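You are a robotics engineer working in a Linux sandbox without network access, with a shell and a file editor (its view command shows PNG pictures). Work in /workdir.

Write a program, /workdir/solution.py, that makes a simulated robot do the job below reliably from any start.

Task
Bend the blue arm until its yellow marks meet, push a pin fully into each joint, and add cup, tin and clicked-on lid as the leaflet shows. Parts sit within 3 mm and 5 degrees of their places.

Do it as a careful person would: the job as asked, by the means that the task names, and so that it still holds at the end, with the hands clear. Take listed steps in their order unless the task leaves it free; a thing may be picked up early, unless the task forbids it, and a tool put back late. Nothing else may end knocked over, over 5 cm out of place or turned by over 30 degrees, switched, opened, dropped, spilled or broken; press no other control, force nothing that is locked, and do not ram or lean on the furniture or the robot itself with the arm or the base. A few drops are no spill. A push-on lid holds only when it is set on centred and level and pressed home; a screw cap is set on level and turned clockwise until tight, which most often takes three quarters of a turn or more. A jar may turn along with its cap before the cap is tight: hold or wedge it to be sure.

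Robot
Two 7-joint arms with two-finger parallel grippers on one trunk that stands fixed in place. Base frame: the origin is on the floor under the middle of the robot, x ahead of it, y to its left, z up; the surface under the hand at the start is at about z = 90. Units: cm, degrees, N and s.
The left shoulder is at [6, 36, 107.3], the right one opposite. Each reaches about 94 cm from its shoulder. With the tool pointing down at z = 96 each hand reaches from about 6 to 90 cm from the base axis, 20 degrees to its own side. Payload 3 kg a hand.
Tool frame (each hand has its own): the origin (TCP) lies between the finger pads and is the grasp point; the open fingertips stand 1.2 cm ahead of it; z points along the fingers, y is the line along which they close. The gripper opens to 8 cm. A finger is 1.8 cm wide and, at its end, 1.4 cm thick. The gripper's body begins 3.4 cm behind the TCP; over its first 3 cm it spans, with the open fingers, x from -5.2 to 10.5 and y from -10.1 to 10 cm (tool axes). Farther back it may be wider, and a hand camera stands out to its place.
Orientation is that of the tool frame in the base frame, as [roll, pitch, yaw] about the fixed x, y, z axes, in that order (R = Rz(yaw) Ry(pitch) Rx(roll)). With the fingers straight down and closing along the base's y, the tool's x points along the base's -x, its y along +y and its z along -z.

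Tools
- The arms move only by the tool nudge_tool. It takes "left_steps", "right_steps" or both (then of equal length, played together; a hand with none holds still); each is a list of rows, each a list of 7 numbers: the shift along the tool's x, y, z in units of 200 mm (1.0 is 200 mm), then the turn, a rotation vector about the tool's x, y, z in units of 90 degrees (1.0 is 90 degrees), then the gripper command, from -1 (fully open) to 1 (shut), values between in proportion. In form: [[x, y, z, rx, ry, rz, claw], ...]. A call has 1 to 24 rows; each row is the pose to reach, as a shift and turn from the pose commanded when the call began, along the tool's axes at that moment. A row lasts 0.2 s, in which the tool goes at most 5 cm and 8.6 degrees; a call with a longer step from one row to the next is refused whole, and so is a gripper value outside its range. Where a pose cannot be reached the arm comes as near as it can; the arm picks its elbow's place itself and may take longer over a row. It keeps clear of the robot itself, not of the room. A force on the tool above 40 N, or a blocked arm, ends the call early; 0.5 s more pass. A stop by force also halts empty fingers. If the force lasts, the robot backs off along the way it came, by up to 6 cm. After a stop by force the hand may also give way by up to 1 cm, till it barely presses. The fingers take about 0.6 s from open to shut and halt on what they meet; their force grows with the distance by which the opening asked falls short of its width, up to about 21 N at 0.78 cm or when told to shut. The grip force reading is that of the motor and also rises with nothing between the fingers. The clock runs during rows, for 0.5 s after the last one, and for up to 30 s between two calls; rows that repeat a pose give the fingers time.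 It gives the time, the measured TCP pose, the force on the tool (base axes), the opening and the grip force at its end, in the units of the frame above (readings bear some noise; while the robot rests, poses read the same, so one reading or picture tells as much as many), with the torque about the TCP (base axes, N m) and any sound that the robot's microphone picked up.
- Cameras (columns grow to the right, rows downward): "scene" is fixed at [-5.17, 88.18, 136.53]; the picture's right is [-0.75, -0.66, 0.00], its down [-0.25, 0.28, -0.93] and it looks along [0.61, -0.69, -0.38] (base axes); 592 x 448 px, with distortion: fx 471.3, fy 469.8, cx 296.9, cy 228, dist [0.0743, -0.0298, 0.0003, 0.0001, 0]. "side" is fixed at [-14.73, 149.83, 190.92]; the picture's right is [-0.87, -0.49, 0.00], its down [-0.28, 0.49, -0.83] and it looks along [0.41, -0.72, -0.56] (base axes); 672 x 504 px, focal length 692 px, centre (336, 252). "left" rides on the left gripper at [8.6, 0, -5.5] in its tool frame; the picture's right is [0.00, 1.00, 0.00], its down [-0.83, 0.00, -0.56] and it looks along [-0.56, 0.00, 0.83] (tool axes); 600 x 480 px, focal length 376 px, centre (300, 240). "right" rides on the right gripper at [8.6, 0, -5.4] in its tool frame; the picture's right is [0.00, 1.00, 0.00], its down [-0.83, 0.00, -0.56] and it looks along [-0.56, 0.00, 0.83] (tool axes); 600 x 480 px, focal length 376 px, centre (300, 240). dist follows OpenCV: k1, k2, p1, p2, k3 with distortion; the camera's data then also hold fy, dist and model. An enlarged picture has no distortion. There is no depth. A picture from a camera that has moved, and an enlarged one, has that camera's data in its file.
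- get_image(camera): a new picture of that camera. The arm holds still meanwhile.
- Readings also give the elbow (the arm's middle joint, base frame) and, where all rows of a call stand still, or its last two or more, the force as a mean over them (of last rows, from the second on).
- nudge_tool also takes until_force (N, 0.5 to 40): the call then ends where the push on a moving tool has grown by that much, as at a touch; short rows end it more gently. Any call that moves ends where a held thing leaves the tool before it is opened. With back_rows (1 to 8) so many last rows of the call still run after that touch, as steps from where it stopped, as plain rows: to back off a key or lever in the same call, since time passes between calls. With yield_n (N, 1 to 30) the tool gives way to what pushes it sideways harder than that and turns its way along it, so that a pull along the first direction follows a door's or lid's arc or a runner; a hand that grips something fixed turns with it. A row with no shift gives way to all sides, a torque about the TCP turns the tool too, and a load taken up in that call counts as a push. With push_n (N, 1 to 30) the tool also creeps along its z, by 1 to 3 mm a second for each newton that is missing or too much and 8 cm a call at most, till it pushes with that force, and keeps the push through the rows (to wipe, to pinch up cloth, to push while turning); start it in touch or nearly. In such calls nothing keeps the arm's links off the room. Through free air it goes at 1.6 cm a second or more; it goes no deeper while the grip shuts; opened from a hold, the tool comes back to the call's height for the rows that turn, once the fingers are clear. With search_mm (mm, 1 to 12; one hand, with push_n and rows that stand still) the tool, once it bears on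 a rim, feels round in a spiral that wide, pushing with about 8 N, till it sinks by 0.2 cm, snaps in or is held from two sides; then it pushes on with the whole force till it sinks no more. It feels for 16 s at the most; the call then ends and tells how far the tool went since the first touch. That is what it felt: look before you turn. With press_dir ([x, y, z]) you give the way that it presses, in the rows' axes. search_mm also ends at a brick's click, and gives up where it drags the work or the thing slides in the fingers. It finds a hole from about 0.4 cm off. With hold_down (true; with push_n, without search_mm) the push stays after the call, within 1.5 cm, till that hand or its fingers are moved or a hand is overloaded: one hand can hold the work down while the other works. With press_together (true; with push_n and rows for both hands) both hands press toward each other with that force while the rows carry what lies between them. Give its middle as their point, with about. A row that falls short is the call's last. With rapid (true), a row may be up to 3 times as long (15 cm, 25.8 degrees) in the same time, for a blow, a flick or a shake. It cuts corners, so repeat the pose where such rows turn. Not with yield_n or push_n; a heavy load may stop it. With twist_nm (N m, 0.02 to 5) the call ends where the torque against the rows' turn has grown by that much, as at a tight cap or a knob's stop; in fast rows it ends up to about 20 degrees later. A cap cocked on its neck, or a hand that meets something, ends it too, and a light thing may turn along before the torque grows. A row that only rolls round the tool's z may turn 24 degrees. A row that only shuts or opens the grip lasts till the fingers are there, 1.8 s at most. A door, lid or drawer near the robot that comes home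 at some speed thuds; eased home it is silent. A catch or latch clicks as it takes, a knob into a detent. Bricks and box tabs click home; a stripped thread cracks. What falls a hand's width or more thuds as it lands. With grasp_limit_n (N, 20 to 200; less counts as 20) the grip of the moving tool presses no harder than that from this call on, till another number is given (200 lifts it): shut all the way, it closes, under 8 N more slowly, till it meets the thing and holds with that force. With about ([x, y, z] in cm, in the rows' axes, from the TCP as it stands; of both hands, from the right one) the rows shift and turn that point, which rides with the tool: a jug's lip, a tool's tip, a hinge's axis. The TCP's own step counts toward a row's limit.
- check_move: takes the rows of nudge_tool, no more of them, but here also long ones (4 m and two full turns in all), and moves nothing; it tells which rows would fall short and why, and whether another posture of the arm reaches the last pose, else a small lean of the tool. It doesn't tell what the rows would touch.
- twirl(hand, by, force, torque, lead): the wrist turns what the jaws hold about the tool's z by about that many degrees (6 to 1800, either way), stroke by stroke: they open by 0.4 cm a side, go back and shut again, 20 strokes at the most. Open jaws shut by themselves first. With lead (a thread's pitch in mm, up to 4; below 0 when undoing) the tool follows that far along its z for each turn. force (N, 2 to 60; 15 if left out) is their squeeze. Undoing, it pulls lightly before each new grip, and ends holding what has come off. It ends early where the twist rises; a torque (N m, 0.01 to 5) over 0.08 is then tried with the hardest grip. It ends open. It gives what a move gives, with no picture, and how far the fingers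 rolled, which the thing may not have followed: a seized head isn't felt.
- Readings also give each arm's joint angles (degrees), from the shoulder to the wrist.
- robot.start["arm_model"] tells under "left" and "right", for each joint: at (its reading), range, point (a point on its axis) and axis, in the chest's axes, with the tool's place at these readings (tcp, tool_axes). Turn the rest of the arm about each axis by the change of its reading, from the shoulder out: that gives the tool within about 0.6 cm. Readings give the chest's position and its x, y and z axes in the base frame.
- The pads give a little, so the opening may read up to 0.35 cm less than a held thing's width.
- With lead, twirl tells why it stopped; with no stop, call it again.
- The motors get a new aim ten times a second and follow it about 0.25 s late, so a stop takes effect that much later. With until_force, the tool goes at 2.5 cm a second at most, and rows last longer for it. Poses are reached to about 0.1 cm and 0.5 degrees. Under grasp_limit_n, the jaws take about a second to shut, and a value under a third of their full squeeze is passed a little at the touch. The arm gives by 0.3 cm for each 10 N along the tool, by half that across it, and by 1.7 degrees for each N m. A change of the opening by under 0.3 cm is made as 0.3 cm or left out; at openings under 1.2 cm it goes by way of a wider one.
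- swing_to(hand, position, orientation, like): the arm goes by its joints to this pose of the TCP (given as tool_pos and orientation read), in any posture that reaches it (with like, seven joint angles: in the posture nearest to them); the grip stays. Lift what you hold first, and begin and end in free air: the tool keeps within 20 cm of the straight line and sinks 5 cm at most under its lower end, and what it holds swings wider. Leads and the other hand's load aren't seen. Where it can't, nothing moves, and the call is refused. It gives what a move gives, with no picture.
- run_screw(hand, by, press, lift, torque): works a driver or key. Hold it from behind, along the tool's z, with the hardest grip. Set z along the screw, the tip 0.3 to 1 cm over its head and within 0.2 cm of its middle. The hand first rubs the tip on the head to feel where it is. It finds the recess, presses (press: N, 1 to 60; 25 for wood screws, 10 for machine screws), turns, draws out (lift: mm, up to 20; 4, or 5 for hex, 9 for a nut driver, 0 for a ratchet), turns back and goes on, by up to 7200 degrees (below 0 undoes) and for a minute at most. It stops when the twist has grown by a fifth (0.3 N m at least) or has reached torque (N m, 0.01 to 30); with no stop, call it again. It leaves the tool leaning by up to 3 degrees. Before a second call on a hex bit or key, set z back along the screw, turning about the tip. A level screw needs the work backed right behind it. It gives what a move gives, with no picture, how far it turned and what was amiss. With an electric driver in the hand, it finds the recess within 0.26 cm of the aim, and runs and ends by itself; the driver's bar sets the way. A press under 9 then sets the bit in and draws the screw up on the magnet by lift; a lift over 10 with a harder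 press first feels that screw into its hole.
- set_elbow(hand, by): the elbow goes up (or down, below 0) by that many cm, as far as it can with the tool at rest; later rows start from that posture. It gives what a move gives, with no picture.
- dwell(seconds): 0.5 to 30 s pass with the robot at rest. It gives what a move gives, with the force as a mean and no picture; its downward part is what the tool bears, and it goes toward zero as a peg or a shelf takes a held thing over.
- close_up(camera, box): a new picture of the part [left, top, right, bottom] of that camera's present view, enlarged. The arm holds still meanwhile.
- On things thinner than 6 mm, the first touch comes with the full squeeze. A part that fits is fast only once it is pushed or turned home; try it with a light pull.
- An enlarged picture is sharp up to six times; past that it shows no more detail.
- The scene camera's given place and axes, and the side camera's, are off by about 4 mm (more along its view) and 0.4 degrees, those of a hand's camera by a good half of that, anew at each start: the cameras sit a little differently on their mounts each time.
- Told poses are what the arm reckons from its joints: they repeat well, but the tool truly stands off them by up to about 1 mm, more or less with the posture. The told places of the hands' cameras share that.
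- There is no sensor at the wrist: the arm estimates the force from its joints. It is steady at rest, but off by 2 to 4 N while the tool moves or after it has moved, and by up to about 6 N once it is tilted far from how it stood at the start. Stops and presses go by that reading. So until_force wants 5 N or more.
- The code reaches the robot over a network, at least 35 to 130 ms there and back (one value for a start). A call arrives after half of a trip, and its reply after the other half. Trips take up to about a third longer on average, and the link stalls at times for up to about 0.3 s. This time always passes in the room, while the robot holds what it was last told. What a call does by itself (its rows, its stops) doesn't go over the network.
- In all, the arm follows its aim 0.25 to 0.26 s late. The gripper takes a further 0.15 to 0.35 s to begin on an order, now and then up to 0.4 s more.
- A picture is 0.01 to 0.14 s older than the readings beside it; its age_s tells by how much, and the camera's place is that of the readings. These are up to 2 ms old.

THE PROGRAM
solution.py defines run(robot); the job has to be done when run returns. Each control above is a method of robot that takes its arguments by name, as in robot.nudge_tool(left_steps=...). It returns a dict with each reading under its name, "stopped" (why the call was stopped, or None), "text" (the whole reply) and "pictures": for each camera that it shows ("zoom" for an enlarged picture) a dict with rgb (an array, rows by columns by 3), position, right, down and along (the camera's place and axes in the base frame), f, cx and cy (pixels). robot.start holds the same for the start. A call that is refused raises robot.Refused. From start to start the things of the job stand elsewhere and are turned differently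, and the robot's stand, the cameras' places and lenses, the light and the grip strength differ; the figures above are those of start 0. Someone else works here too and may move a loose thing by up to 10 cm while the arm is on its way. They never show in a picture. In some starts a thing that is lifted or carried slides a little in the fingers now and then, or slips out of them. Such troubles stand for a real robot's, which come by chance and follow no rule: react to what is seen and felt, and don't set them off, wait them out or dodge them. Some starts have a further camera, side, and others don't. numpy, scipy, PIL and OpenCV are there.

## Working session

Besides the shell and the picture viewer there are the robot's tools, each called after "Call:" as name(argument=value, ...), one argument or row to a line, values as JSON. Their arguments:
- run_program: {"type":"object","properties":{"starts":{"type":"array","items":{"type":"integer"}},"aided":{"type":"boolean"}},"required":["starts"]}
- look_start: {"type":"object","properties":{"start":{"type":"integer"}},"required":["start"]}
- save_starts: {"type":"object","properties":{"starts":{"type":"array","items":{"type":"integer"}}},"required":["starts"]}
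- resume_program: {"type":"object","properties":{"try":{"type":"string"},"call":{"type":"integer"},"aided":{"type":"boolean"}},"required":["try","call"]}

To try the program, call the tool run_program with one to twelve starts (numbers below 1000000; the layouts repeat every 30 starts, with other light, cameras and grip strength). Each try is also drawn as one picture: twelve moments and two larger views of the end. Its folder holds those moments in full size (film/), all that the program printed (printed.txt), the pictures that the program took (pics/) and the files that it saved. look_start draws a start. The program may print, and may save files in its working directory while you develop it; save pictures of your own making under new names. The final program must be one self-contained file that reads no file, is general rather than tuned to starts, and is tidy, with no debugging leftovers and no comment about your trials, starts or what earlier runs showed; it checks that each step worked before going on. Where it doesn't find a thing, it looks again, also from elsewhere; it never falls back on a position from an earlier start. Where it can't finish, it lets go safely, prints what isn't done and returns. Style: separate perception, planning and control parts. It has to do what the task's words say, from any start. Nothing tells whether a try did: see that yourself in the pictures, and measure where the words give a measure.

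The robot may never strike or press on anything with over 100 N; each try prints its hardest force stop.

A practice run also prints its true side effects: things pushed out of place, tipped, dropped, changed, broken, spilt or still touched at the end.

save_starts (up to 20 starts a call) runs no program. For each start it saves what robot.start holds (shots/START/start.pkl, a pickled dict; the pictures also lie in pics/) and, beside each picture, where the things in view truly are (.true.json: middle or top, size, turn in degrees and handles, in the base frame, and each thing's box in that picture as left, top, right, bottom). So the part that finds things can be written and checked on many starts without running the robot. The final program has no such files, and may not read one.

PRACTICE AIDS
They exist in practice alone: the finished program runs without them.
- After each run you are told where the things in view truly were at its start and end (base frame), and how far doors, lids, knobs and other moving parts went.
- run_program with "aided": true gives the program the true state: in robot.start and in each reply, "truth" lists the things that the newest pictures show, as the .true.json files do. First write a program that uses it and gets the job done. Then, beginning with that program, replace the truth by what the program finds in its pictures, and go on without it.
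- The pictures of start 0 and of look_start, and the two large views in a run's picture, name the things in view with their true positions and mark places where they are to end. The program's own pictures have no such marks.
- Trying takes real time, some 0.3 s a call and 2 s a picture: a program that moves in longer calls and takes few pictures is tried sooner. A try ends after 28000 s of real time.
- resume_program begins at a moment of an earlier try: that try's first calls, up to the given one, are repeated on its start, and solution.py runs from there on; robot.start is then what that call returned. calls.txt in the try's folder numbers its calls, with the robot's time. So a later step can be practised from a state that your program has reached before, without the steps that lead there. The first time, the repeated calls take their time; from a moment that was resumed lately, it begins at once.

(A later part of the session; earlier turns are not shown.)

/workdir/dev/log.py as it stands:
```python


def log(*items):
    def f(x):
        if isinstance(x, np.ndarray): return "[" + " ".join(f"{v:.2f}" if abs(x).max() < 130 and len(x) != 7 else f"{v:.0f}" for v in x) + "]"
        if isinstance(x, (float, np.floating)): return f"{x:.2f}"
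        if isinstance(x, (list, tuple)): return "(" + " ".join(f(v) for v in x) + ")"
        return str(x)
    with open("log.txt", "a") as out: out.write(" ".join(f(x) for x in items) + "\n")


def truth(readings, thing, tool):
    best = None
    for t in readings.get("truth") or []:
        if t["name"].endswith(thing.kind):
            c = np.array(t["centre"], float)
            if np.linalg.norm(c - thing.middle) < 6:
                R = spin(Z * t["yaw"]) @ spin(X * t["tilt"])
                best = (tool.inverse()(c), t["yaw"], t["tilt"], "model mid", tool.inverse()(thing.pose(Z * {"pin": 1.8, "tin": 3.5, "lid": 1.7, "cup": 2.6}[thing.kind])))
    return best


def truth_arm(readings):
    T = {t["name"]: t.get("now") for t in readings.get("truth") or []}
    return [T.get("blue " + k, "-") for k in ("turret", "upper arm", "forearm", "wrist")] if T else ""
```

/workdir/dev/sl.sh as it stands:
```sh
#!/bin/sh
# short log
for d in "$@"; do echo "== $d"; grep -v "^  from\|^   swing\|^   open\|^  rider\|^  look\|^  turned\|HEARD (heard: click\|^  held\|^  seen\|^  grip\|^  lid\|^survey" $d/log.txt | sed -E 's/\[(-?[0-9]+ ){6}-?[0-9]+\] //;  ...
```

Call:
run_program(
  starts=[74,75,77,73,90,92,93,94,95,96,97,98],
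  aided=true,
)

```text
start 74: the program ran to its end; ended at 811 s after 448 calls; force stops 0; side effects: none; picture: runs/053_start74/film.png
truly, at the start (base frame, cm): red locking pin middle [41.0, 10.8, 90.8], turned 128.0 degrees; red locking pin middle [41.6, 4.4, 90.8], turned -120.0 degrees; red locking pin middle [48.6, 32.5, 90.8], turned -167.0 degrees; red locking pin middle [71.5, -7.6, 90.8], turned -140.0 degrees; small shaker tin middle [50.3, -47.5, 93.5], turned 75.0 degrees; small orange cup middle [47.6, -30.0, 92.6], turned 158.0 degrees; small shaker lid middle [41.8, -38.3, 91.7], turned -115.0 degrees; blue upper arm middle [60.6, -2.6, 105.8], turned to 30.0 degrees (shut -30.0, open 45.0); blue turret middle [59.0, 3.8, 96.9], turned to 30.0 degrees (shut -45.0, open 60.0); pin holder middle [55.0, 26.0, 92.0], turned -90.0 degrees; blue wrist middle [70.9, -20.6, 105.1], turned to 45.0 degrees (shut -45.0, open 75.0); blue forearm middle [69.1, -12.6, 108.7], turned to -60.0 degrees (shut -90.0, open 15.0); leaflet middle [87.9, 22.4, 103.3], turned -93.0 degrees
truly, at the end (base frame, cm): red locking pin middle [57.2, -1.7, 118.2], turned 88.0 degrees; red locking pin middle [55.6, 8.2, 94.1], turned 57.0 degrees; red locking pin middle [57.1, 3.8, 102.4], turned -90.0 degrees; red locking pin middle [57.3, -10.4, 106.8], turned -89.0 degrees; small shaker tin middle [57.3, -17.1, 105.0], turned 73.0 degrees; small orange cup middle [52.8, -10.0, 93.4], turned 54.0 degrees; small shaker lid middle [57.3, -17.1, 109.4], turned -72.0 degrees
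truly, parts that move: blue upper arm turns from -30 (shut) to 45 (open) degrees: 30 at the start, -0.2 to 30.1 on the way, 0.2 at the end; blue turret turns from -45 (shut) to 60 (open) degrees: 30 at the start, -0.4 to 30.2 on the way, 0.5 at the end; blue wrist turns from -45 (shut) to 75 (open) degrees: 45 at the start, -0.8 to 45 on the way, -0.8 at the end; blue forearm turns from -90 (shut) to 15 (open) degrees: -60 at the start, -60 to 4.8 on the way, 0 at the end
Elbow pin: the pin is not where it was.
Done.

start 75: the program ran to its end; ended at 919 s after 499 calls; force stops 0; side effects: none; picture: runs/053_start75/film.png
truly, at the start (base frame, cm): red locking pin middle [71.7, 24.4, 90.8], turned -173.0 degrees; red locking pin middle [40.2, 34.3, 90.8], turned 22.0 degrees; red locking pin middle [47.9, 37.0, 90.8], turned 10.0 degrees; red locking pin middle [39.3, 11.4, 90.8], turned -120.0 degrees; small shaker tin middle [56.8, -15.8, 93.5], turned 58.0 degrees; small orange cup middle [57.3, -24.8, 92.6], turned 54.0 degrees; small shaker lid middle [43.0, -17.4, 91.7], turned 171.0 degrees; blue wrist middle [70.9, -5.6, 105.1], turned to 45.0 degrees (shut -45.0, open 75.0); blue forearm middle [69.1, 2.4, 108.7], turned to -60.0 degrees (shut -90.0, open 15.0); blue upper arm middle [60.6, 12.4, 105.8], turned to 30.0 degrees (shut -30.0, open 45.0); pin holder middle [55.0, 41.0, 92.0], turned -90.0 degrees; blue turret middle [59.0, 18.8, 96.9], turned to 30.0 degrees (shut -45.0, open 60.0); leaflet middle [87.0, 38.3, 103.3], turned -87.0 degrees
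truly, at the end (base frame, cm): red locking pin middle [57.2, 13.2, 118.2], turned -83.0 degrees; red locking pin middle [55.6, 23.2, 94.1], turned 56.0 degrees; red locking pin middle [57.1, 18.8, 102.4], turned -89.0 degrees; red locking pin middle [57.2, 4.6, 106.8], turned 91.0 degrees; small shaker tin middle [57.2, -1.9, 104.7], turned 69.0 degrees; small orange cup middle [52.7, 5.0, 93.4], turned 84.0 degrees; small shaker lid middle [57.2, -2.0, 109.1], turned -177.0 degrees; pin holder middle [55.0, 41.0, 92.0], turned -90.0 degrees
truly, parts that move: blue wrist turns from -45 (shut) to 75 (open) degrees: 45 at the start, -1.1 to 45.1 on the way, 1.6 at the end; blue forearm turns from -90 (shut) to 15 (open) degrees: -60 at the start, -60 to 4.5 on the way, 0.3 at the end; blue upper arm turns from -30 (shut) to 45 (open) degrees: 30 at the start, 0 to 30.2 on the way, 0.2 at the end; blue turret turns from -45 (shut) to 60 (open) degrees: 30 at the start, 0.1 to 30.6 on the way, 0.1 at the end
Turret pin: the pin is not where it was.
Done.

start 77: the program ran to its end; ended at 828 s after 454 calls; force stops 1, the hardest at 40 N; side effects: none; picture: runs/053_start77/film.png
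truly, at the start (base frame, cm): red locking pin middle [42.3, 7.1, 90.8], turned -140.0 degrees; red locking pin middle [66.3, 12.4, 90.8], turned 5.0 degrees; red locking pin middle [65.2, 18.9, 90.8], turned -80.0 degrees; red locking pin middle [43.4, -2.4, 90.8], turned -159.0 degrees; small shaker tin middle [64.1, -50.8, 93.5], turned 128.0 degrees; small orange cup middle [57.9, -32.9, 92.6], turned -5.0 degrees; small shaker lid middle [38.5, -32.7, 91.7], turned -55.0 degrees; blue wrist middle [70.9, -25.6, 105.1], turned to 45.0 degrees (shut -45.0, open 75.0); blue forearm middle [69.1, -17.6, 108.7], turned to -60.0 degrees (shut -90.0, open 15.0); blue upper arm middle [60.6, -7.6, 105.8], turned to 30.0 degrees (shut -30.0, open 45.0); blue turret middle [59.0, -1.2, 96.9], turned to 30.0 degrees (shut -45.0, open 60.0); pin holder middle [55.0, 21.0, 92.0], turned -90.0 degrees; leaflet middle [83.3, 26.9, 103.3], turned -92.0 degrees
truly, at the end (base frame, cm): red locking pin middle [55.6, 3.2, 94.1], turned 56.0 degrees; red locking pin middle [57.1, -15.3, 106.8], turned -92.0 degrees; red locking pin middle [57.1, -6.8, 118.2], turned -90.0 degrees; red locking pin middle [57.1, -1.2, 102.4], turned -91.0 degrees; small shaker tin middle [57.2, -22.0, 104.8], turned 172.0 degrees; small orange cup middle [52.8, -15.0, 93.4], turned -81.0 degrees; small shaker lid middle [57.2, -22.1, 109.2], turned -104.0 degrees
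truly, parts that move: blue wrist turns from -45 (shut) to 75 (open) degrees: 45 at the start, -0.7 to 45 on the way, 0.4 at the end; blue forearm turns from -90 (shut) to 15 (open) degrees: -60 at the start, -60 to 4.6 on the way, 0.3 at the end; blue upper arm turns from -30 (shut) to 45 (open) degrees: 30 at the start, -0.1 to 30.1 on the way, 0.3 at the end; blue turret turns from -45 (shut) to 60 (open) degrees: 30 at the start, -0.8 to 30.2 on the way, 0.1 at the end
Lid: the lid slipped out of the fingers.
Done.

start 73: the program ran to its end; ended at 762 s after 420 calls; force stops 0; side effects: none; picture: runs/053_start73/film.png
truly, at the start (base frame, cm): red locking pin middle [49.3, 40.3, 90.8], turned 68.0 degrees; red locking pin middle [29.0, 26.1, 90.8], turned 73.0 degrees; red locking pin middle [63.3, 24.1, 90.8], turned -135.0 degrees; red locking pin middle [59.0, 34.8, 90.8], turned -14.0 degrees; small shaker tin middle [51.4, -24.1, 93.5], turned 176.0 degrees; small orange cup middle [55.0, -35.8, 92.6], turned 128.0 degrees; small shaker lid middle [65.8, -22.4, 91.7], turned 55.0 degrees; blue wrist middle [70.9, -15.6, 105.1], turned to 45.0 degrees (shut -45.0, open 75.0); blue forearm middle [69.1, -7.6, 108.7], turned to -60.0 degrees (shut -90.0, open 15.0); blue upper arm middle [60.6, 2.4, 105.8], turned to 30.0 degrees (shut -30.0, open 45.0); blue turret middle [59.0, 8.8, 96.9], turned to 30.0 degrees (shut -45.0, open 60.0); pin holder middle [43.2, 25.8, 92.0], turned -113.0 degrees; leaflet middle [84.2, 26.3, 103.3], turned -73.0 degrees
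truly, at the end (base frame, cm): red locking pin middle [57.1, -5.3, 106.7], turned -90.0 degrees; red locking pin middle [57.1, 8.8, 102.4], turned -91.0 degrees; red locking pin middle [55.6, 13.2, 94.1], turned 10.0 degrees; red locking pin middle [57.1, 3.2, 118.2], turned -91.0 degrees; small shaker tin middle [57.2, -12.1, 104.8], turned -155.0 degrees; small orange cup middle [52.7, -4.9, 93.4], turned 52.0 degrees; small shaker lid middle [57.2, -12.1, 109.2], turned 54.0 degrees
truly, parts that move: blue wrist turns from -45 (shut) to 75 (open) degrees: 45 at the start, -0.5 to 45 on the way, 0.1 at the end; blue forearm turns from -90 (shut) to 15 (open) degrees: -60 at the start, -60 to 4.5 on the way, 0.3 at the end; blue upper arm turns from -30 (shut) to 45 (open) degrees: 30 at the start, -0.1 to 30 on the way, 0.4 at the end; blue turret turns from -45 (shut) to 60 (open) degrees: 30 at the start, -0.5 to 30.1 on the way, -0.2 at the end
Done.

start 90: the program ran to its end; ended at 918 s after 482 calls; force stops 0; side effects: none; picture: runs/053_start90/film.png
truly, at the start (base frame, cm): red locking pin middle [48.0, 55.5, 90.8], turned 44.0 degrees; red locking pin middle [64.1, 44.1, 90.8], turned 178.0 degrees; red locking pin middle [59.4, 33.7, 90.8], turned 0.0 degrees; red locking pin middle [50.5, -4.6, 90.8], turned -49.0 degrees; small shaker tin middle [46.9, -13.7, 93.5], turned -75.0 degrees; small orange cup middle [44.6, -31.4, 92.6], turned 42.0 degrees; small shaker lid middle [55.5, -18.7, 91.7], turned 108.0 degrees; blue forearm middle [69.1, 2.4, 108.7], turned to -60.0 degrees (shut -90.0, open 15.0); blue wrist middle [70.9, -5.6, 105.1], turned to 45.0 degrees (shut -45.0, open 75.0); blue upper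 arm middle [60.6, 12.4, 105.8], turned to 30.0 degrees (shut -30.0, open 45.0); pin holder middle [55.0, 41.0, 92.0], turned -90.0 degrees; blue turret middle [59.0, 18.8, 96.9], turned to 30.0 degrees (shut -45.0, open 60.0)
truly, at the end (base frame, cm): red locking pin middle [55.6, 23.2, 94.1], turned 56.0 degrees; red locking pin middle [57.1, 4.6, 106.8], turned -83.0 degrees; red locking pin middle [57.1, 13.2, 118.2], turned -92.0 degrees; red locking pin middle [57.1, 18.8, 102.4], turned -91.0 degrees; small shaker tin middle [57.2, -1.9, 104.8], turned -63.0 degrees; small orange cup middle [52.8, 5.0, 93.4], turned 132.0 degrees; small shaker lid middle [57.2, -2.0, 109.2], turned 98.0 degrees; pin holder middle [55.0, 41.0, 92.0], turned -90.0 degrees
truly, parts that move: blue forearm turns from -90 (shut) to 15 (open) degrees: -60 at the start, -60 to 4.6 on the way, 0.1 at the end; blue wrist turns from -45 (shut) to 75 (open) degrees: 45 at the start, -0.3 to 45 on the way, 0.2 at the end; blue upper arm turns from -30 (shut) to 45 (open) degrees: 30 at the start, -0.4 to 30.1 on the way, 0.3 at the end; blue turret turns from -45 (shut) to 60 (open) degrees: 30 at the start, -0.1 to 30.7 on the way, 0 at the end
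Elbow pin: the pin slipped out of the fingers.
Done.

start 92: the program ran to its end; ended at 756 s after 401 calls; force stops 0; side effects: none; picture: runs/053_start92/film.png
truly, at the start (base frame, cm): red locking pin middle [41.7, 10.8, 90.8], turned -165.0 degrees; red locking pin middle [47.3, 9.1, 90.8], turned 32.0 degrees; red locking pin middle [53.8, 41.0, 90.8], turned -165.0 degrees; red locking pin middle [47.2, 24.2, 90.8], turned 177.0 degrees; small shaker tin middle [48.8, -21.2, 93.5], turned -57.0 degrees; small orange cup middle [48.2, -40.0, 92.6], turned 114.0 degrees; small shaker lid middle [57.6, -23.0, 91.7], turned 14.0 degrees; blue forearm middle [74.1, -7.6, 108.7], turned to -60.0 degrees (shut -90.0, open 15.0); blue wrist middle [75.9, -15.6, 105.1], turned to 45.0 degrees (shut -45.0, open 75.0); blue upper arm middle [65.6, 2.4, 105.8], turned to 30.0 degrees (shut -30.0, open 45.0); pin holder middle [60.0, 31.0, 92.0], turned -90.0 degrees; blue turret middle [64.0, 8.8, 96.9], turned to 30.0 degrees (shut -45.0, open 60.0)
truly, at the end (base frame, cm): red locking pin middle [62.1, 8.8, 102.4], turned -91.0 degrees; red locking pin middle [62.1, -5.3, 106.8], turned -89.0 degrees; red locking pin middle [60.6, 13.2, 94.1], turned 34.0 degrees; red locking pin middle [62.1, 3.3, 118.2], turned -91.0 degrees; small shaker tin middle [62.2, -12.0, 104.9], turned -29.0 degrees; small orange cup middle [57.8, -4.9, 93.4], turned 10.0 degrees; small shaker lid middle [62.2, -12.1, 109.2], turned 27.0 degrees
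truly, parts that move: blue forearm turns from -90 (shut) to 15 (open) degrees: -60 at the start, -60 to 4.5 on the way, 0.2 at the end; blue wrist turns from -45 (shut) to 75 (open) degrees: 45 at the start, -0.1 to 45.1 on the way, 0.2 at the end; blue upper arm turns from -30 (shut) to 45 (open) degrees: 30 at the start, -0.1 to 30.2 on the way, 0.2 at the end; blue turret turns from -45 (shut) to 60 (open) degrees: 30 at the start, -0.2 to 30.5 on the way, -0.1 at the end
Done.

start 93: the program ran to its end; ended at 801 s after 449 calls; force stops 1, the hardest at 40 N; side effects: none; picture: runs/053_start93/film.png
truly, at the start (base frame, cm): red locking pin middle [73.7, 28.6, 90.8], turned -174.0 degrees; red locking pin middle [48.5, 18.4, 90.8], turned 79.0 degrees; red locking pin middle [44.2, 9.8, 90.8], turned 156.0 degrees; red locking pin middle [46.1, -17.1, 90.8], turned -25.0 degrees; small shaker tin middle [69.4, -26.6, 93.5], turned 73.0 degrees; small orange cup middle [56.7, -36.3, 92.6], turned 1.0 degrees; small shaker lid middle [48.3, -37.7, 91.7], turned 13.0 degrees; blue upper arm middle [65.6, -2.6, 105.8], turned to 30.0 degrees (shut -30.0, open 45.0); blue turret middle [64.0, 3.8, 96.9], turned to 30.0 degrees (shut -45.0, open 60.0); blue wrist middle [75.9, -20.6, 105.1], turned to 45.0 degrees (shut -45.0, open 75.0); blue forearm middle [74.1, -12.6, 108.7], turned to -60.0 degrees (shut -90.0, open 15.0); pin holder middle [60.0, 26.0, 92.0], turned -90.0 degrees; leaflet middle [91.4, 30.7, 103.3], turned -88.0 degrees
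truly, at the end (base frame, cm): red locking pin middle [62.1, -10.3, 106.8], turned -89.0 degrees; red locking pin middle [62.1, -1.8, 118.2], turned -89.0 degrees; red locking pin middle [62.1, 3.8, 102.4], turned -91.0 degrees; red locking pin middle [60.6, 8.2, 94.1], turned 56.0 degrees; small shaker tin middle [62.3, -17.1, 104.9], turned 119.0 degrees; small orange cup middle [57.8, -9.9, 93.4], turned 16.0 degrees; small shaker lid middle [62.3, -17.1, 109.3], turned 41.0 degrees
truly, parts that move: blue upper arm turns from -30 (shut) to 45 (open) degrees: 30 at the start, -0.4 to 30.2 on the way, 0.3 at the end; blue turret turns from -45 (shut) to 60 (open) degrees: 30 at the start, -0.6 to 30.6 on the way, -0.2 at the end; blue wrist turns from -45 (shut) to 75 (open) degrees: 45 at the start, -0.8 to 45.1 on the way, -0.1 at the end; blue forearm turns from -90 (shut) to 15 (open) degrees: -60 at the start, -60 to 4.6 on the way, 0.1 at the end
Elbow pin: a swing was stopped: stopped (right hand): the held thing left the tool; the commanded pose is now the measured one.
Elbow pin: the pin slipped out of the fingers.
Done.

start 94: the program ran to its end; ended at 766 s after 413 calls; force stops 0; side effects: none; picture: runs/053_start94/film.png
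truly, at the start (base frame, cm): red locking pin middle [53.0, 46.7, 90.8], turned -71.0 degrees; red locking pin middle [71.1, 37.4, 90.8], turned -102.0 degrees; red locking pin middle [40.1, 28.4, 90.8], turned 35.0 degrees; red locking pin middle [74.1, 42.9, 90.8], turned 89.0 degrees; small shaker tin middle [71.7, -8.7, 93.5], turned -16.0 degrees; small orange cup middle [55.1, -15.0, 92.6], turned 131.0 degrees; small shaker lid middle [69.9, -26.5, 91.7], turned 125.0 degrees; blue wrist middle [75.9, -0.6, 105.1], turned to 45.0 degrees (shut -45.0, open 75.0); blue forearm middle [74.1, 7.4, 108.7], turned to -60.0 degrees (shut -90.0, open 15.0); pin holder middle [60.0, 46.0, 92.0], turned -90.0 degrees; blue upper arm middle [65.6, 17.4, 105.8], turned to 30.0 degrees (shut -30.0, open 45.0); blue turret middle [64.0, 23.8, 96.9], turned to 30.0 degrees (shut -45.0, open 60.0)
truly, at the end (base frame, cm): red locking pin middle [62.1, 23.8, 102.3], turned -90.0 degrees; red locking pin middle [62.3, 9.6, 106.9], turned -89.0 degrees; red locking pin middle [60.6, 28.2, 94.1], turned 57.0 degrees; red locking pin middle [62.2, 18.3, 118.2], turned -89.0 degrees; small shaker tin middle [62.5, 2.9, 105.0], turned -1.0 degrees; small orange cup middle [57.8, 10.0, 93.4], turned 160.0 degrees; small shaker lid middle [62.5, 2.9, 109.4], turned 171.0 degrees
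truly, parts that move: blue wrist turns from -45 (shut) to 75 (open) degrees: 45 at the start, -0.3 to 45 on the way, 0 at the end; blue forearm turns from -90 (shut) to 15 (open) degrees: -60 at the start, -60 to 4.5 on the way, 0 at the end; blue upper arm turns from -30 (shut) to 45 (open) degrees: 30 at the start, -0.2 to 30.2 on the way, -0 at the end; blue turret turns from -45 (shut) to 60 (open) degrees: 30 at the start, -0.2 to 30.2 on the way, 0.6 at the end
Done.

start 95: the program ran to its end; ended at 910 s after 470 calls; force stops 0; side effects: none; picture: runs/053_start95/film.png
truly, at the start (base frame, cm): red locking pin middle [71.1, 10.8, 90.8], turned 107.0 degrees; red locking pin middle [52.4, 7.6, 91.1], turned 163.0 degrees; red locking pin middle [42.3, -4.2, 90.8], turned 35.0 degrees; red locking pin middle [70.2, 20.0, 90.8], turned 55.0 degrees; small shaker tin middle [65.9, -29.9, 93.5], turned 95.0 degrees; small orange cup middle [56.6, -40.3, 92.6], turned -55.0 degrees; small shaker lid middle [65.9, -38.6, 91.7], turned 166.0 degrees; blue upper arm middle [60.6, -7.6, 105.8], turned to 30.0 degrees (shut -30.0, open 45.0); blue turret middle [59.0, -1.2, 96.9], turned to 30.0 degrees (shut -45.0, open 60.0); pin holder middle [55.0, 21.0, 92.0], turned -90.0 degrees; blue wrist middle [70.9, -25.6, 105.1], turned to 45.0 degrees (shut -45.0, open 75.0); blue forearm middle [69.1, -17.6, 108.7], turned to -60.0 degrees (shut -90.0, open 15.0); leaflet middle [88.0, 14.3, 103.3], turned -84.0 degrees
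truly, at the end (base frame, cm): red locking pin middle [57.1, -1.2, 102.4], turned -90.0 degrees; red locking pin middle [57.2, -15.4, 106.8], turned -90.0 degrees; red locking pin middle [57.2, -6.8, 118.2], turned 84.0 degrees; red locking pin middle [55.6, 3.2, 94.1], turned 34.0 degrees; small shaker tin middle [57.5, -22.0, 104.9], turned 15.0 degrees; small orange cup middle [52.8, -15.0, 93.4], turned -116.0 degrees; small shaker lid middle [57.5, -22.0, 109.3], turned 166.0 degrees
truly, parts that move: blue upper arm turns from -30 (shut) to 45 (open) degrees: 30 at the start, 0.1 to 30.1 on the way, 0.3 at the end; blue turret turns from -45 (shut) to 60 (open) degrees: 30 at the start, -0.7 to 30.2 on the way, 0.3 at the end; blue wrist turns from -45 (shut) to 75 (open) degrees: 45 at the start, -0 to 45 on the way, 0 at the end; blue forearm turns from -90 (shut) to 15 (open) degrees: -60 at the start, -60 to 4.3 on the way, 0 at the end
Tin: the tin is not where it was.
Done.

start 96: the program ran to its end; ended at 901 s after 494 calls; force stops 0; side effects: none; picture: runs/053_start96/film.png
truly, at the start (base frame, cm): red locking pin middle [44.0, 1.0, 90.8], turned -57.0 degrees; red locking pin middle [37.7, 16.7, 90.8], turned 137.0 degrees; red locking pin middle [73.6, -0.4, 90.8], turned 167.0 degrees; red locking pin middle [46.2, -10.3, 90.8], turned 42.0 degrees; small shaker tin middle [67.6, -49.0, 93.5], turned 66.0 degrees; small orange cup middle [50.4, -33.0, 92.6], turned -144.0 degrees; small shaker lid middle [71.6, -36.9, 91.7], turned -157.0 degrees; blue wrist middle [75.9, -25.6, 105.1], turned to 45.0 degrees (shut -45.0, open 75.0); blue upper arm middle [65.6, -7.6, 105.8], turned to 30.0 degrees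 (shut -30.0, open 45.0); blue forearm middle [74.1, -17.6, 108.7], turned to -60.0 degrees (shut -90.0, open 15.0); blue turret middle [64.0, -1.2, 96.9], turned to 30.0 degrees (shut -45.0, open 60.0); pin holder middle [60.0, 21.0, 92.0], turned -90.0 degrees; leaflet middle [90.1, 20.7, 103.3], turned -82.0 degrees
truly, at the end (base frame, cm): red locking pin middle [60.6, 3.2, 94.1], turned 56.0 degrees; red locking pin middle [62.1, -1.2, 102.4], turned -90.0 degrees; red locking pin middle [62.2, -15.3, 106.9], turned -89.0 degrees; red locking pin middle [62.2, -6.7, 118.2], turned -89.0 degrees; small shaker tin middle [62.5, -22.1, 105.0], turned 111.0 degrees; small orange cup middle [57.8, -15.1, 93.4], turned 155.0 degrees; small shaker lid middle [62.5, -22.1, 109.4], turned -157.0 degrees
truly, parts that move: blue wrist turns from -45 (shut) to 75 (open) degrees: 45 at the start, -0.4 to 45.1 on the way, -0.1 at the end; blue upper arm turns from -30 (shut) to 45 (open) degrees: 30 at the start, -0.2 to 30.2 on the way, 0.1 at the end; blue forearm turns from -90 (shut) to 15 (open) degrees: -60 at the start, -60 to 4.5 on the way, 0.1 at the end; blue turret turns from -45 (shut) to 60 (open) degrees: 30 at the start, -0.4 to 30.5 on the way, 0.4 at the end
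Done.

start 97: the program ran to its end; ended at 801 s after 434 calls; force stops 0; side effects: none; picture: runs/053_start97/film.png
truly, at the start (base frame, cm): red locking pin middle [46.7, 6.1, 90.8], turned -21.0 degrees; red locking pin middle [61.9, 16.4, 90.8], turned 80.0 degrees; red locking pin middle [60.4, 40.9, 90.8], turned 69.0 degrees; red locking pin middle [41.7, 31.5, 90.8], turned -53.0 degrees; small shaker tin middle [60.2, -25.8, 93.5], turned -130.0 degrees; small orange cup middle [66.8, -41.0, 92.6], turned -48.0 degrees; small shaker lid middle [70.8, -31.9, 91.7], turned -55.0 degrees; pin holder middle [62.0, 26.0, 92.0], turned -81.0 degrees; blue turret middle [64.0, 3.8, 96.9], turned to 30.0 degrees (shut -45.0, open 60.0); blue upper arm middle [65.6, -2.6, 105.8], turned to 30.0 degrees (shut -30.0, open 45.0); leaflet middle [83.1, 28.0, 103.3], turned -81.0 degrees; blue forearm middle [74.1, -12.6, 108.7], turned to -60.0 degrees (shut -90.0, open 15.0); blue wrist middle [75.9, -20.6, 105.1], turned to 45.0 degrees (shut -45.0, open 75.0)
truly, at the end (base frame, cm): red locking pin middle [62.1, 3.8, 102.4], turned -91.0 degrees; red locking pin middle [62.2, -10.4, 106.8], turned -88.0 degrees; red locking pin middle [62.2, -1.7, 118.2], turned -90.0 degrees; red locking pin middle [60.6, 8.2, 94.1], turned 56.0 degrees; small shaker tin middle [62.5, -17.1, 104.9], turned -130.0 degrees; small orange cup middle [57.7, -10.0, 93.4], turned -92.0 degrees; small shaker lid middle [62.5, -17.1, 109.3], turned -40.0 degrees
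truly, parts that move: blue turret turns from -45 (shut) to 60 (open) degrees: 30 at the start, -0.7 to 30.5 on the way, 0.2 at the end; blue upper arm turns from -30 (shut) to 45 (open) degrees: 30 at the start, 0 to 30.1 on the way, 0.1 at the end; blue forearm turns from -90 (shut) to 15 (open) degrees: -60 at the start, -60 to 4.6 on the way, 0.2 at the end; blue wrist turns from -45 (shut) to 75 (open) degrees: 45 at the start, -0.3 to 45 on the way, 0.3 at the end
Done.

start 98: the program ran to its end; ended at 770 s after 400 calls; force stops 0; side effects: none; picture: runs/053_start98/film.png
truly, at the start (base frame, cm): red locking pin middle [57.4, 56.0, 90.8], turned 39.0 degrees; red locking pin middle [65.0, 35.5, 90.8], turned 18.0 degrees; red locking pin middle [37.1, 18.2, 90.8], turned 9.0 degrees; red locking pin middle [41.6, 8.1, 90.8], turned 134.0 degrees; small shaker tin middle [67.7, -25.5, 93.5], turned -3.0 degrees; small orange cup middle [59.5, -19.4, 92.6], turned 24.0 degrees; small shaker lid middle [51.4, -27.7, 91.7], turned 131.0 degrees; blue forearm middle [69.1, -2.6, 108.7], turned to -60.0 degrees (shut -90.0, open 15.0); blue upper arm middle [60.6, 7.4, 105.8], turned to 30.0 degrees (shut -30.0, open 45.0); blue wrist middle [70.9, -10.6, 105.1], turned to 45.0 degrees (shut -45.0, open 75.0); blue turret middle [59.0, 13.8, 96.9], turned to 30.0 degrees (shut -45.0, open 60.0); pin holder middle [55.0, 36.0, 92.0], turned -90.0 degrees; leaflet middle [80.6, 42.7, 103.3], turned -90.0 degrees
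truly, at the end (base frame, cm): red locking pin middle [57.1, 13.8, 102.4], turned -90.0 degrees; red locking pin middle [57.3, -0.4, 106.9], turned -88.0 degrees; red locking pin middle [55.6, 18.2, 94.1], turned 57.0 degrees; red locking pin middle [57.2, 8.2, 118.2], turned -90.0 degrees; small shaker tin middle [57.4, -7.0, 105.0], turned 56.0 degrees; small orange cup middle [52.8, 0.1, 93.4], turned -51.0 degrees; small shaker lid middle [57.4, -7.0, 109.4], turned 147.0 degrees
truly, parts that move: blue forearm turns from -90 (shut) to 15 (open) degrees: -60 at the start, -60.1 to 4.3 on the way, -0.2 at the end; blue upper arm turns from -30 (shut) to 45 (open) degrees: 30 at the start, 0.2 to 30.2 on the way, 0.2 at the end; blue wrist turns from -45 (shut) to 75 (open) degrees: 45 at the start, -0.9 to 45.1 on the way, -0.2 at the end; blue turret turns from -45 (shut) to 60 (open) degrees: 30 at the start, -0.2 to 30 on the way, 0.6 at the end
Done.
```

```bash
cd /workdir; ls; cat final.sh; cat build.sh; ls src; wc -l src/*; ls runs | tail -20
```

```text
__pycache__
build.sh
dev
final.sh
mont.py
pics
runs
shots
solution.py
src
start0
tab.py
#!/bin/sh
cd /workdir; cat src/*.py | grep -v '^ *log(\|# dev$' > solution.py
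cd /workdir; cat src/*.py dev/log.py > solution.py; python3 -m py_compile solution.py
a_geometry.py
b_shapes.py
c_edges.py
d_find.py
d_parts.py
e_tracker.py
f_kinematics.py
g_motion.py
g_move_looks.py
h_ways.py
j_control.py
k_job.py
   222 src/a_geometry.py
   233 src/b_shapes.py
   231 src/c_edges.py
   104 src/d_find.py
   117 src/d_parts.py
   235 src/e_tracker.py
    64 src/f_kinematics.py
   284 src/g_motion.py
    27 src/g_move_looks.py
   455 src/h_ways.py
   175 src/j_control.py
   499 src/k_job.py
  2646 total
045_start47
046_start47
047_start45
048_start14
049_start14
050_start14
051_start45
052_start47
053_start73
053_start74
053_start75
053_start77
053_start90
053_start92
053_start93
053_start94
053_start95
053_start96
053_start97
053_start98
```

```bash
cd /workdir; sh dev/sl.sh runs/053_start77 | head -150
```

```text
== runs/053_start77
bend 0 right bend 1 left bend 2 right bend 3 right
pick pin [41.07 8.55 90.80] right 0.98 [-0.97 -0.00 0.26] 1.60 (0 0) place pin 2.25 (210 1 1.00) [55.60 3.22 95.92] in - 0.01 [1.70 1.30 4.70] [55.57 3.11 95.93] pressed True 0.09
pick pin [42.76 -0.71 90.80] right 1.78 [0.87 0.00 0.50] 1.60 (0 0) place pin 1.73 (330 0 1.00) [55.50 -1.18 102.40] in - -0.01 [-0.20 -0.50 2.10] [55.45 -1.22 102.39] pressed True 0.21
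pick pin [63.44 18.67 90.80] left 1.31 [-1.00 -0.00 -0.00] 1.60 (0 0) place pin 1.41 (0 0 1.00) [55.47 -6.61 118.31] in - 0.02 [-1.40 -1.80 -0.10] [55.47 -6.64 118.27] pressed True -0.01
shove pin [66.43 10.65 90.80] left 3.57 [-0.69 3.94 0.00] 0.00 [-0.26 -0.33 -0.91] shoved - [-0.83 4.53 0.03] [-0.20 -0.90 0.30]
pick pin [62.27 14.70 90.80] left 2.70 [0.97 0.00 0.26] 1.60 (0 0) place pin 1.90 (15 0 1.50) [55.72 -15.41 106.84] in - 0.04 [-1.60 0.00 -0.80] [55.62 -15.38 106.89] pressed True -0.06
pick tin [64.28 -51.29 90.00] right 0.46 [-0.00 -0.00 -1.00] 4.00 (180 0) place tin 1.55 (225 0 0.00) [57.68 -21.98 101.31] in - -0.03 [-1.90 -2.50 0.20] [57.62 -21.97 101.33]
pick lid [38.47 -32.91 90.00] right 0.99 [0.34 -0.00 -0.94] 1.76 (180 0) SETBACK the lid slipped out of the fingers
pick lid [38.36 -32.81 90.00] right 1.05 [0.71 -0.00 -0.71] 1.76 (165 0) place lid 2.94 (120 0 0.30) [57.72 -22.09 107.48] in - -0.04 [-3.60 -1.60 0.00] [57.60 -22.03 107.50] HEARD (heard: snap) bend 1 left bend 2 right bend 3 right bend 0 right bend 0 right
pick cup [57.95 -32.88 90.00] right 3.73 [-0.66 -0.00 -0.75] 5.00 (240 1) place cup 2.89 (165 1 0.00) [52.75 -15.00 90.76] in - 0.04 [3.10 -0.20 1.80] [52.73 -14.97 90.81]
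```

```bash
cd /workdir; ls runs/053_start77; grep -n -i "stop" runs/053_start77/log.txt | head -20; grep -n -i "stop" runs/053_start93/log.txt | head; grep -n -i "stop" runs/053_start77/calls.txt | head; grep -n -i "stop" runs/053_start93/calls.txt | head; cat runs/053_start77/printed.txt | tail -5
```

```text
calls.txt
film
film.png
log.txt
pics
printed.txt
solution.py
174:SETBACK a swing was stopped: stopped (right hand): the held thing left the tool; the commanded pose is now the measured one
Lid: the lid slipped out of the fingers.
Done.
```

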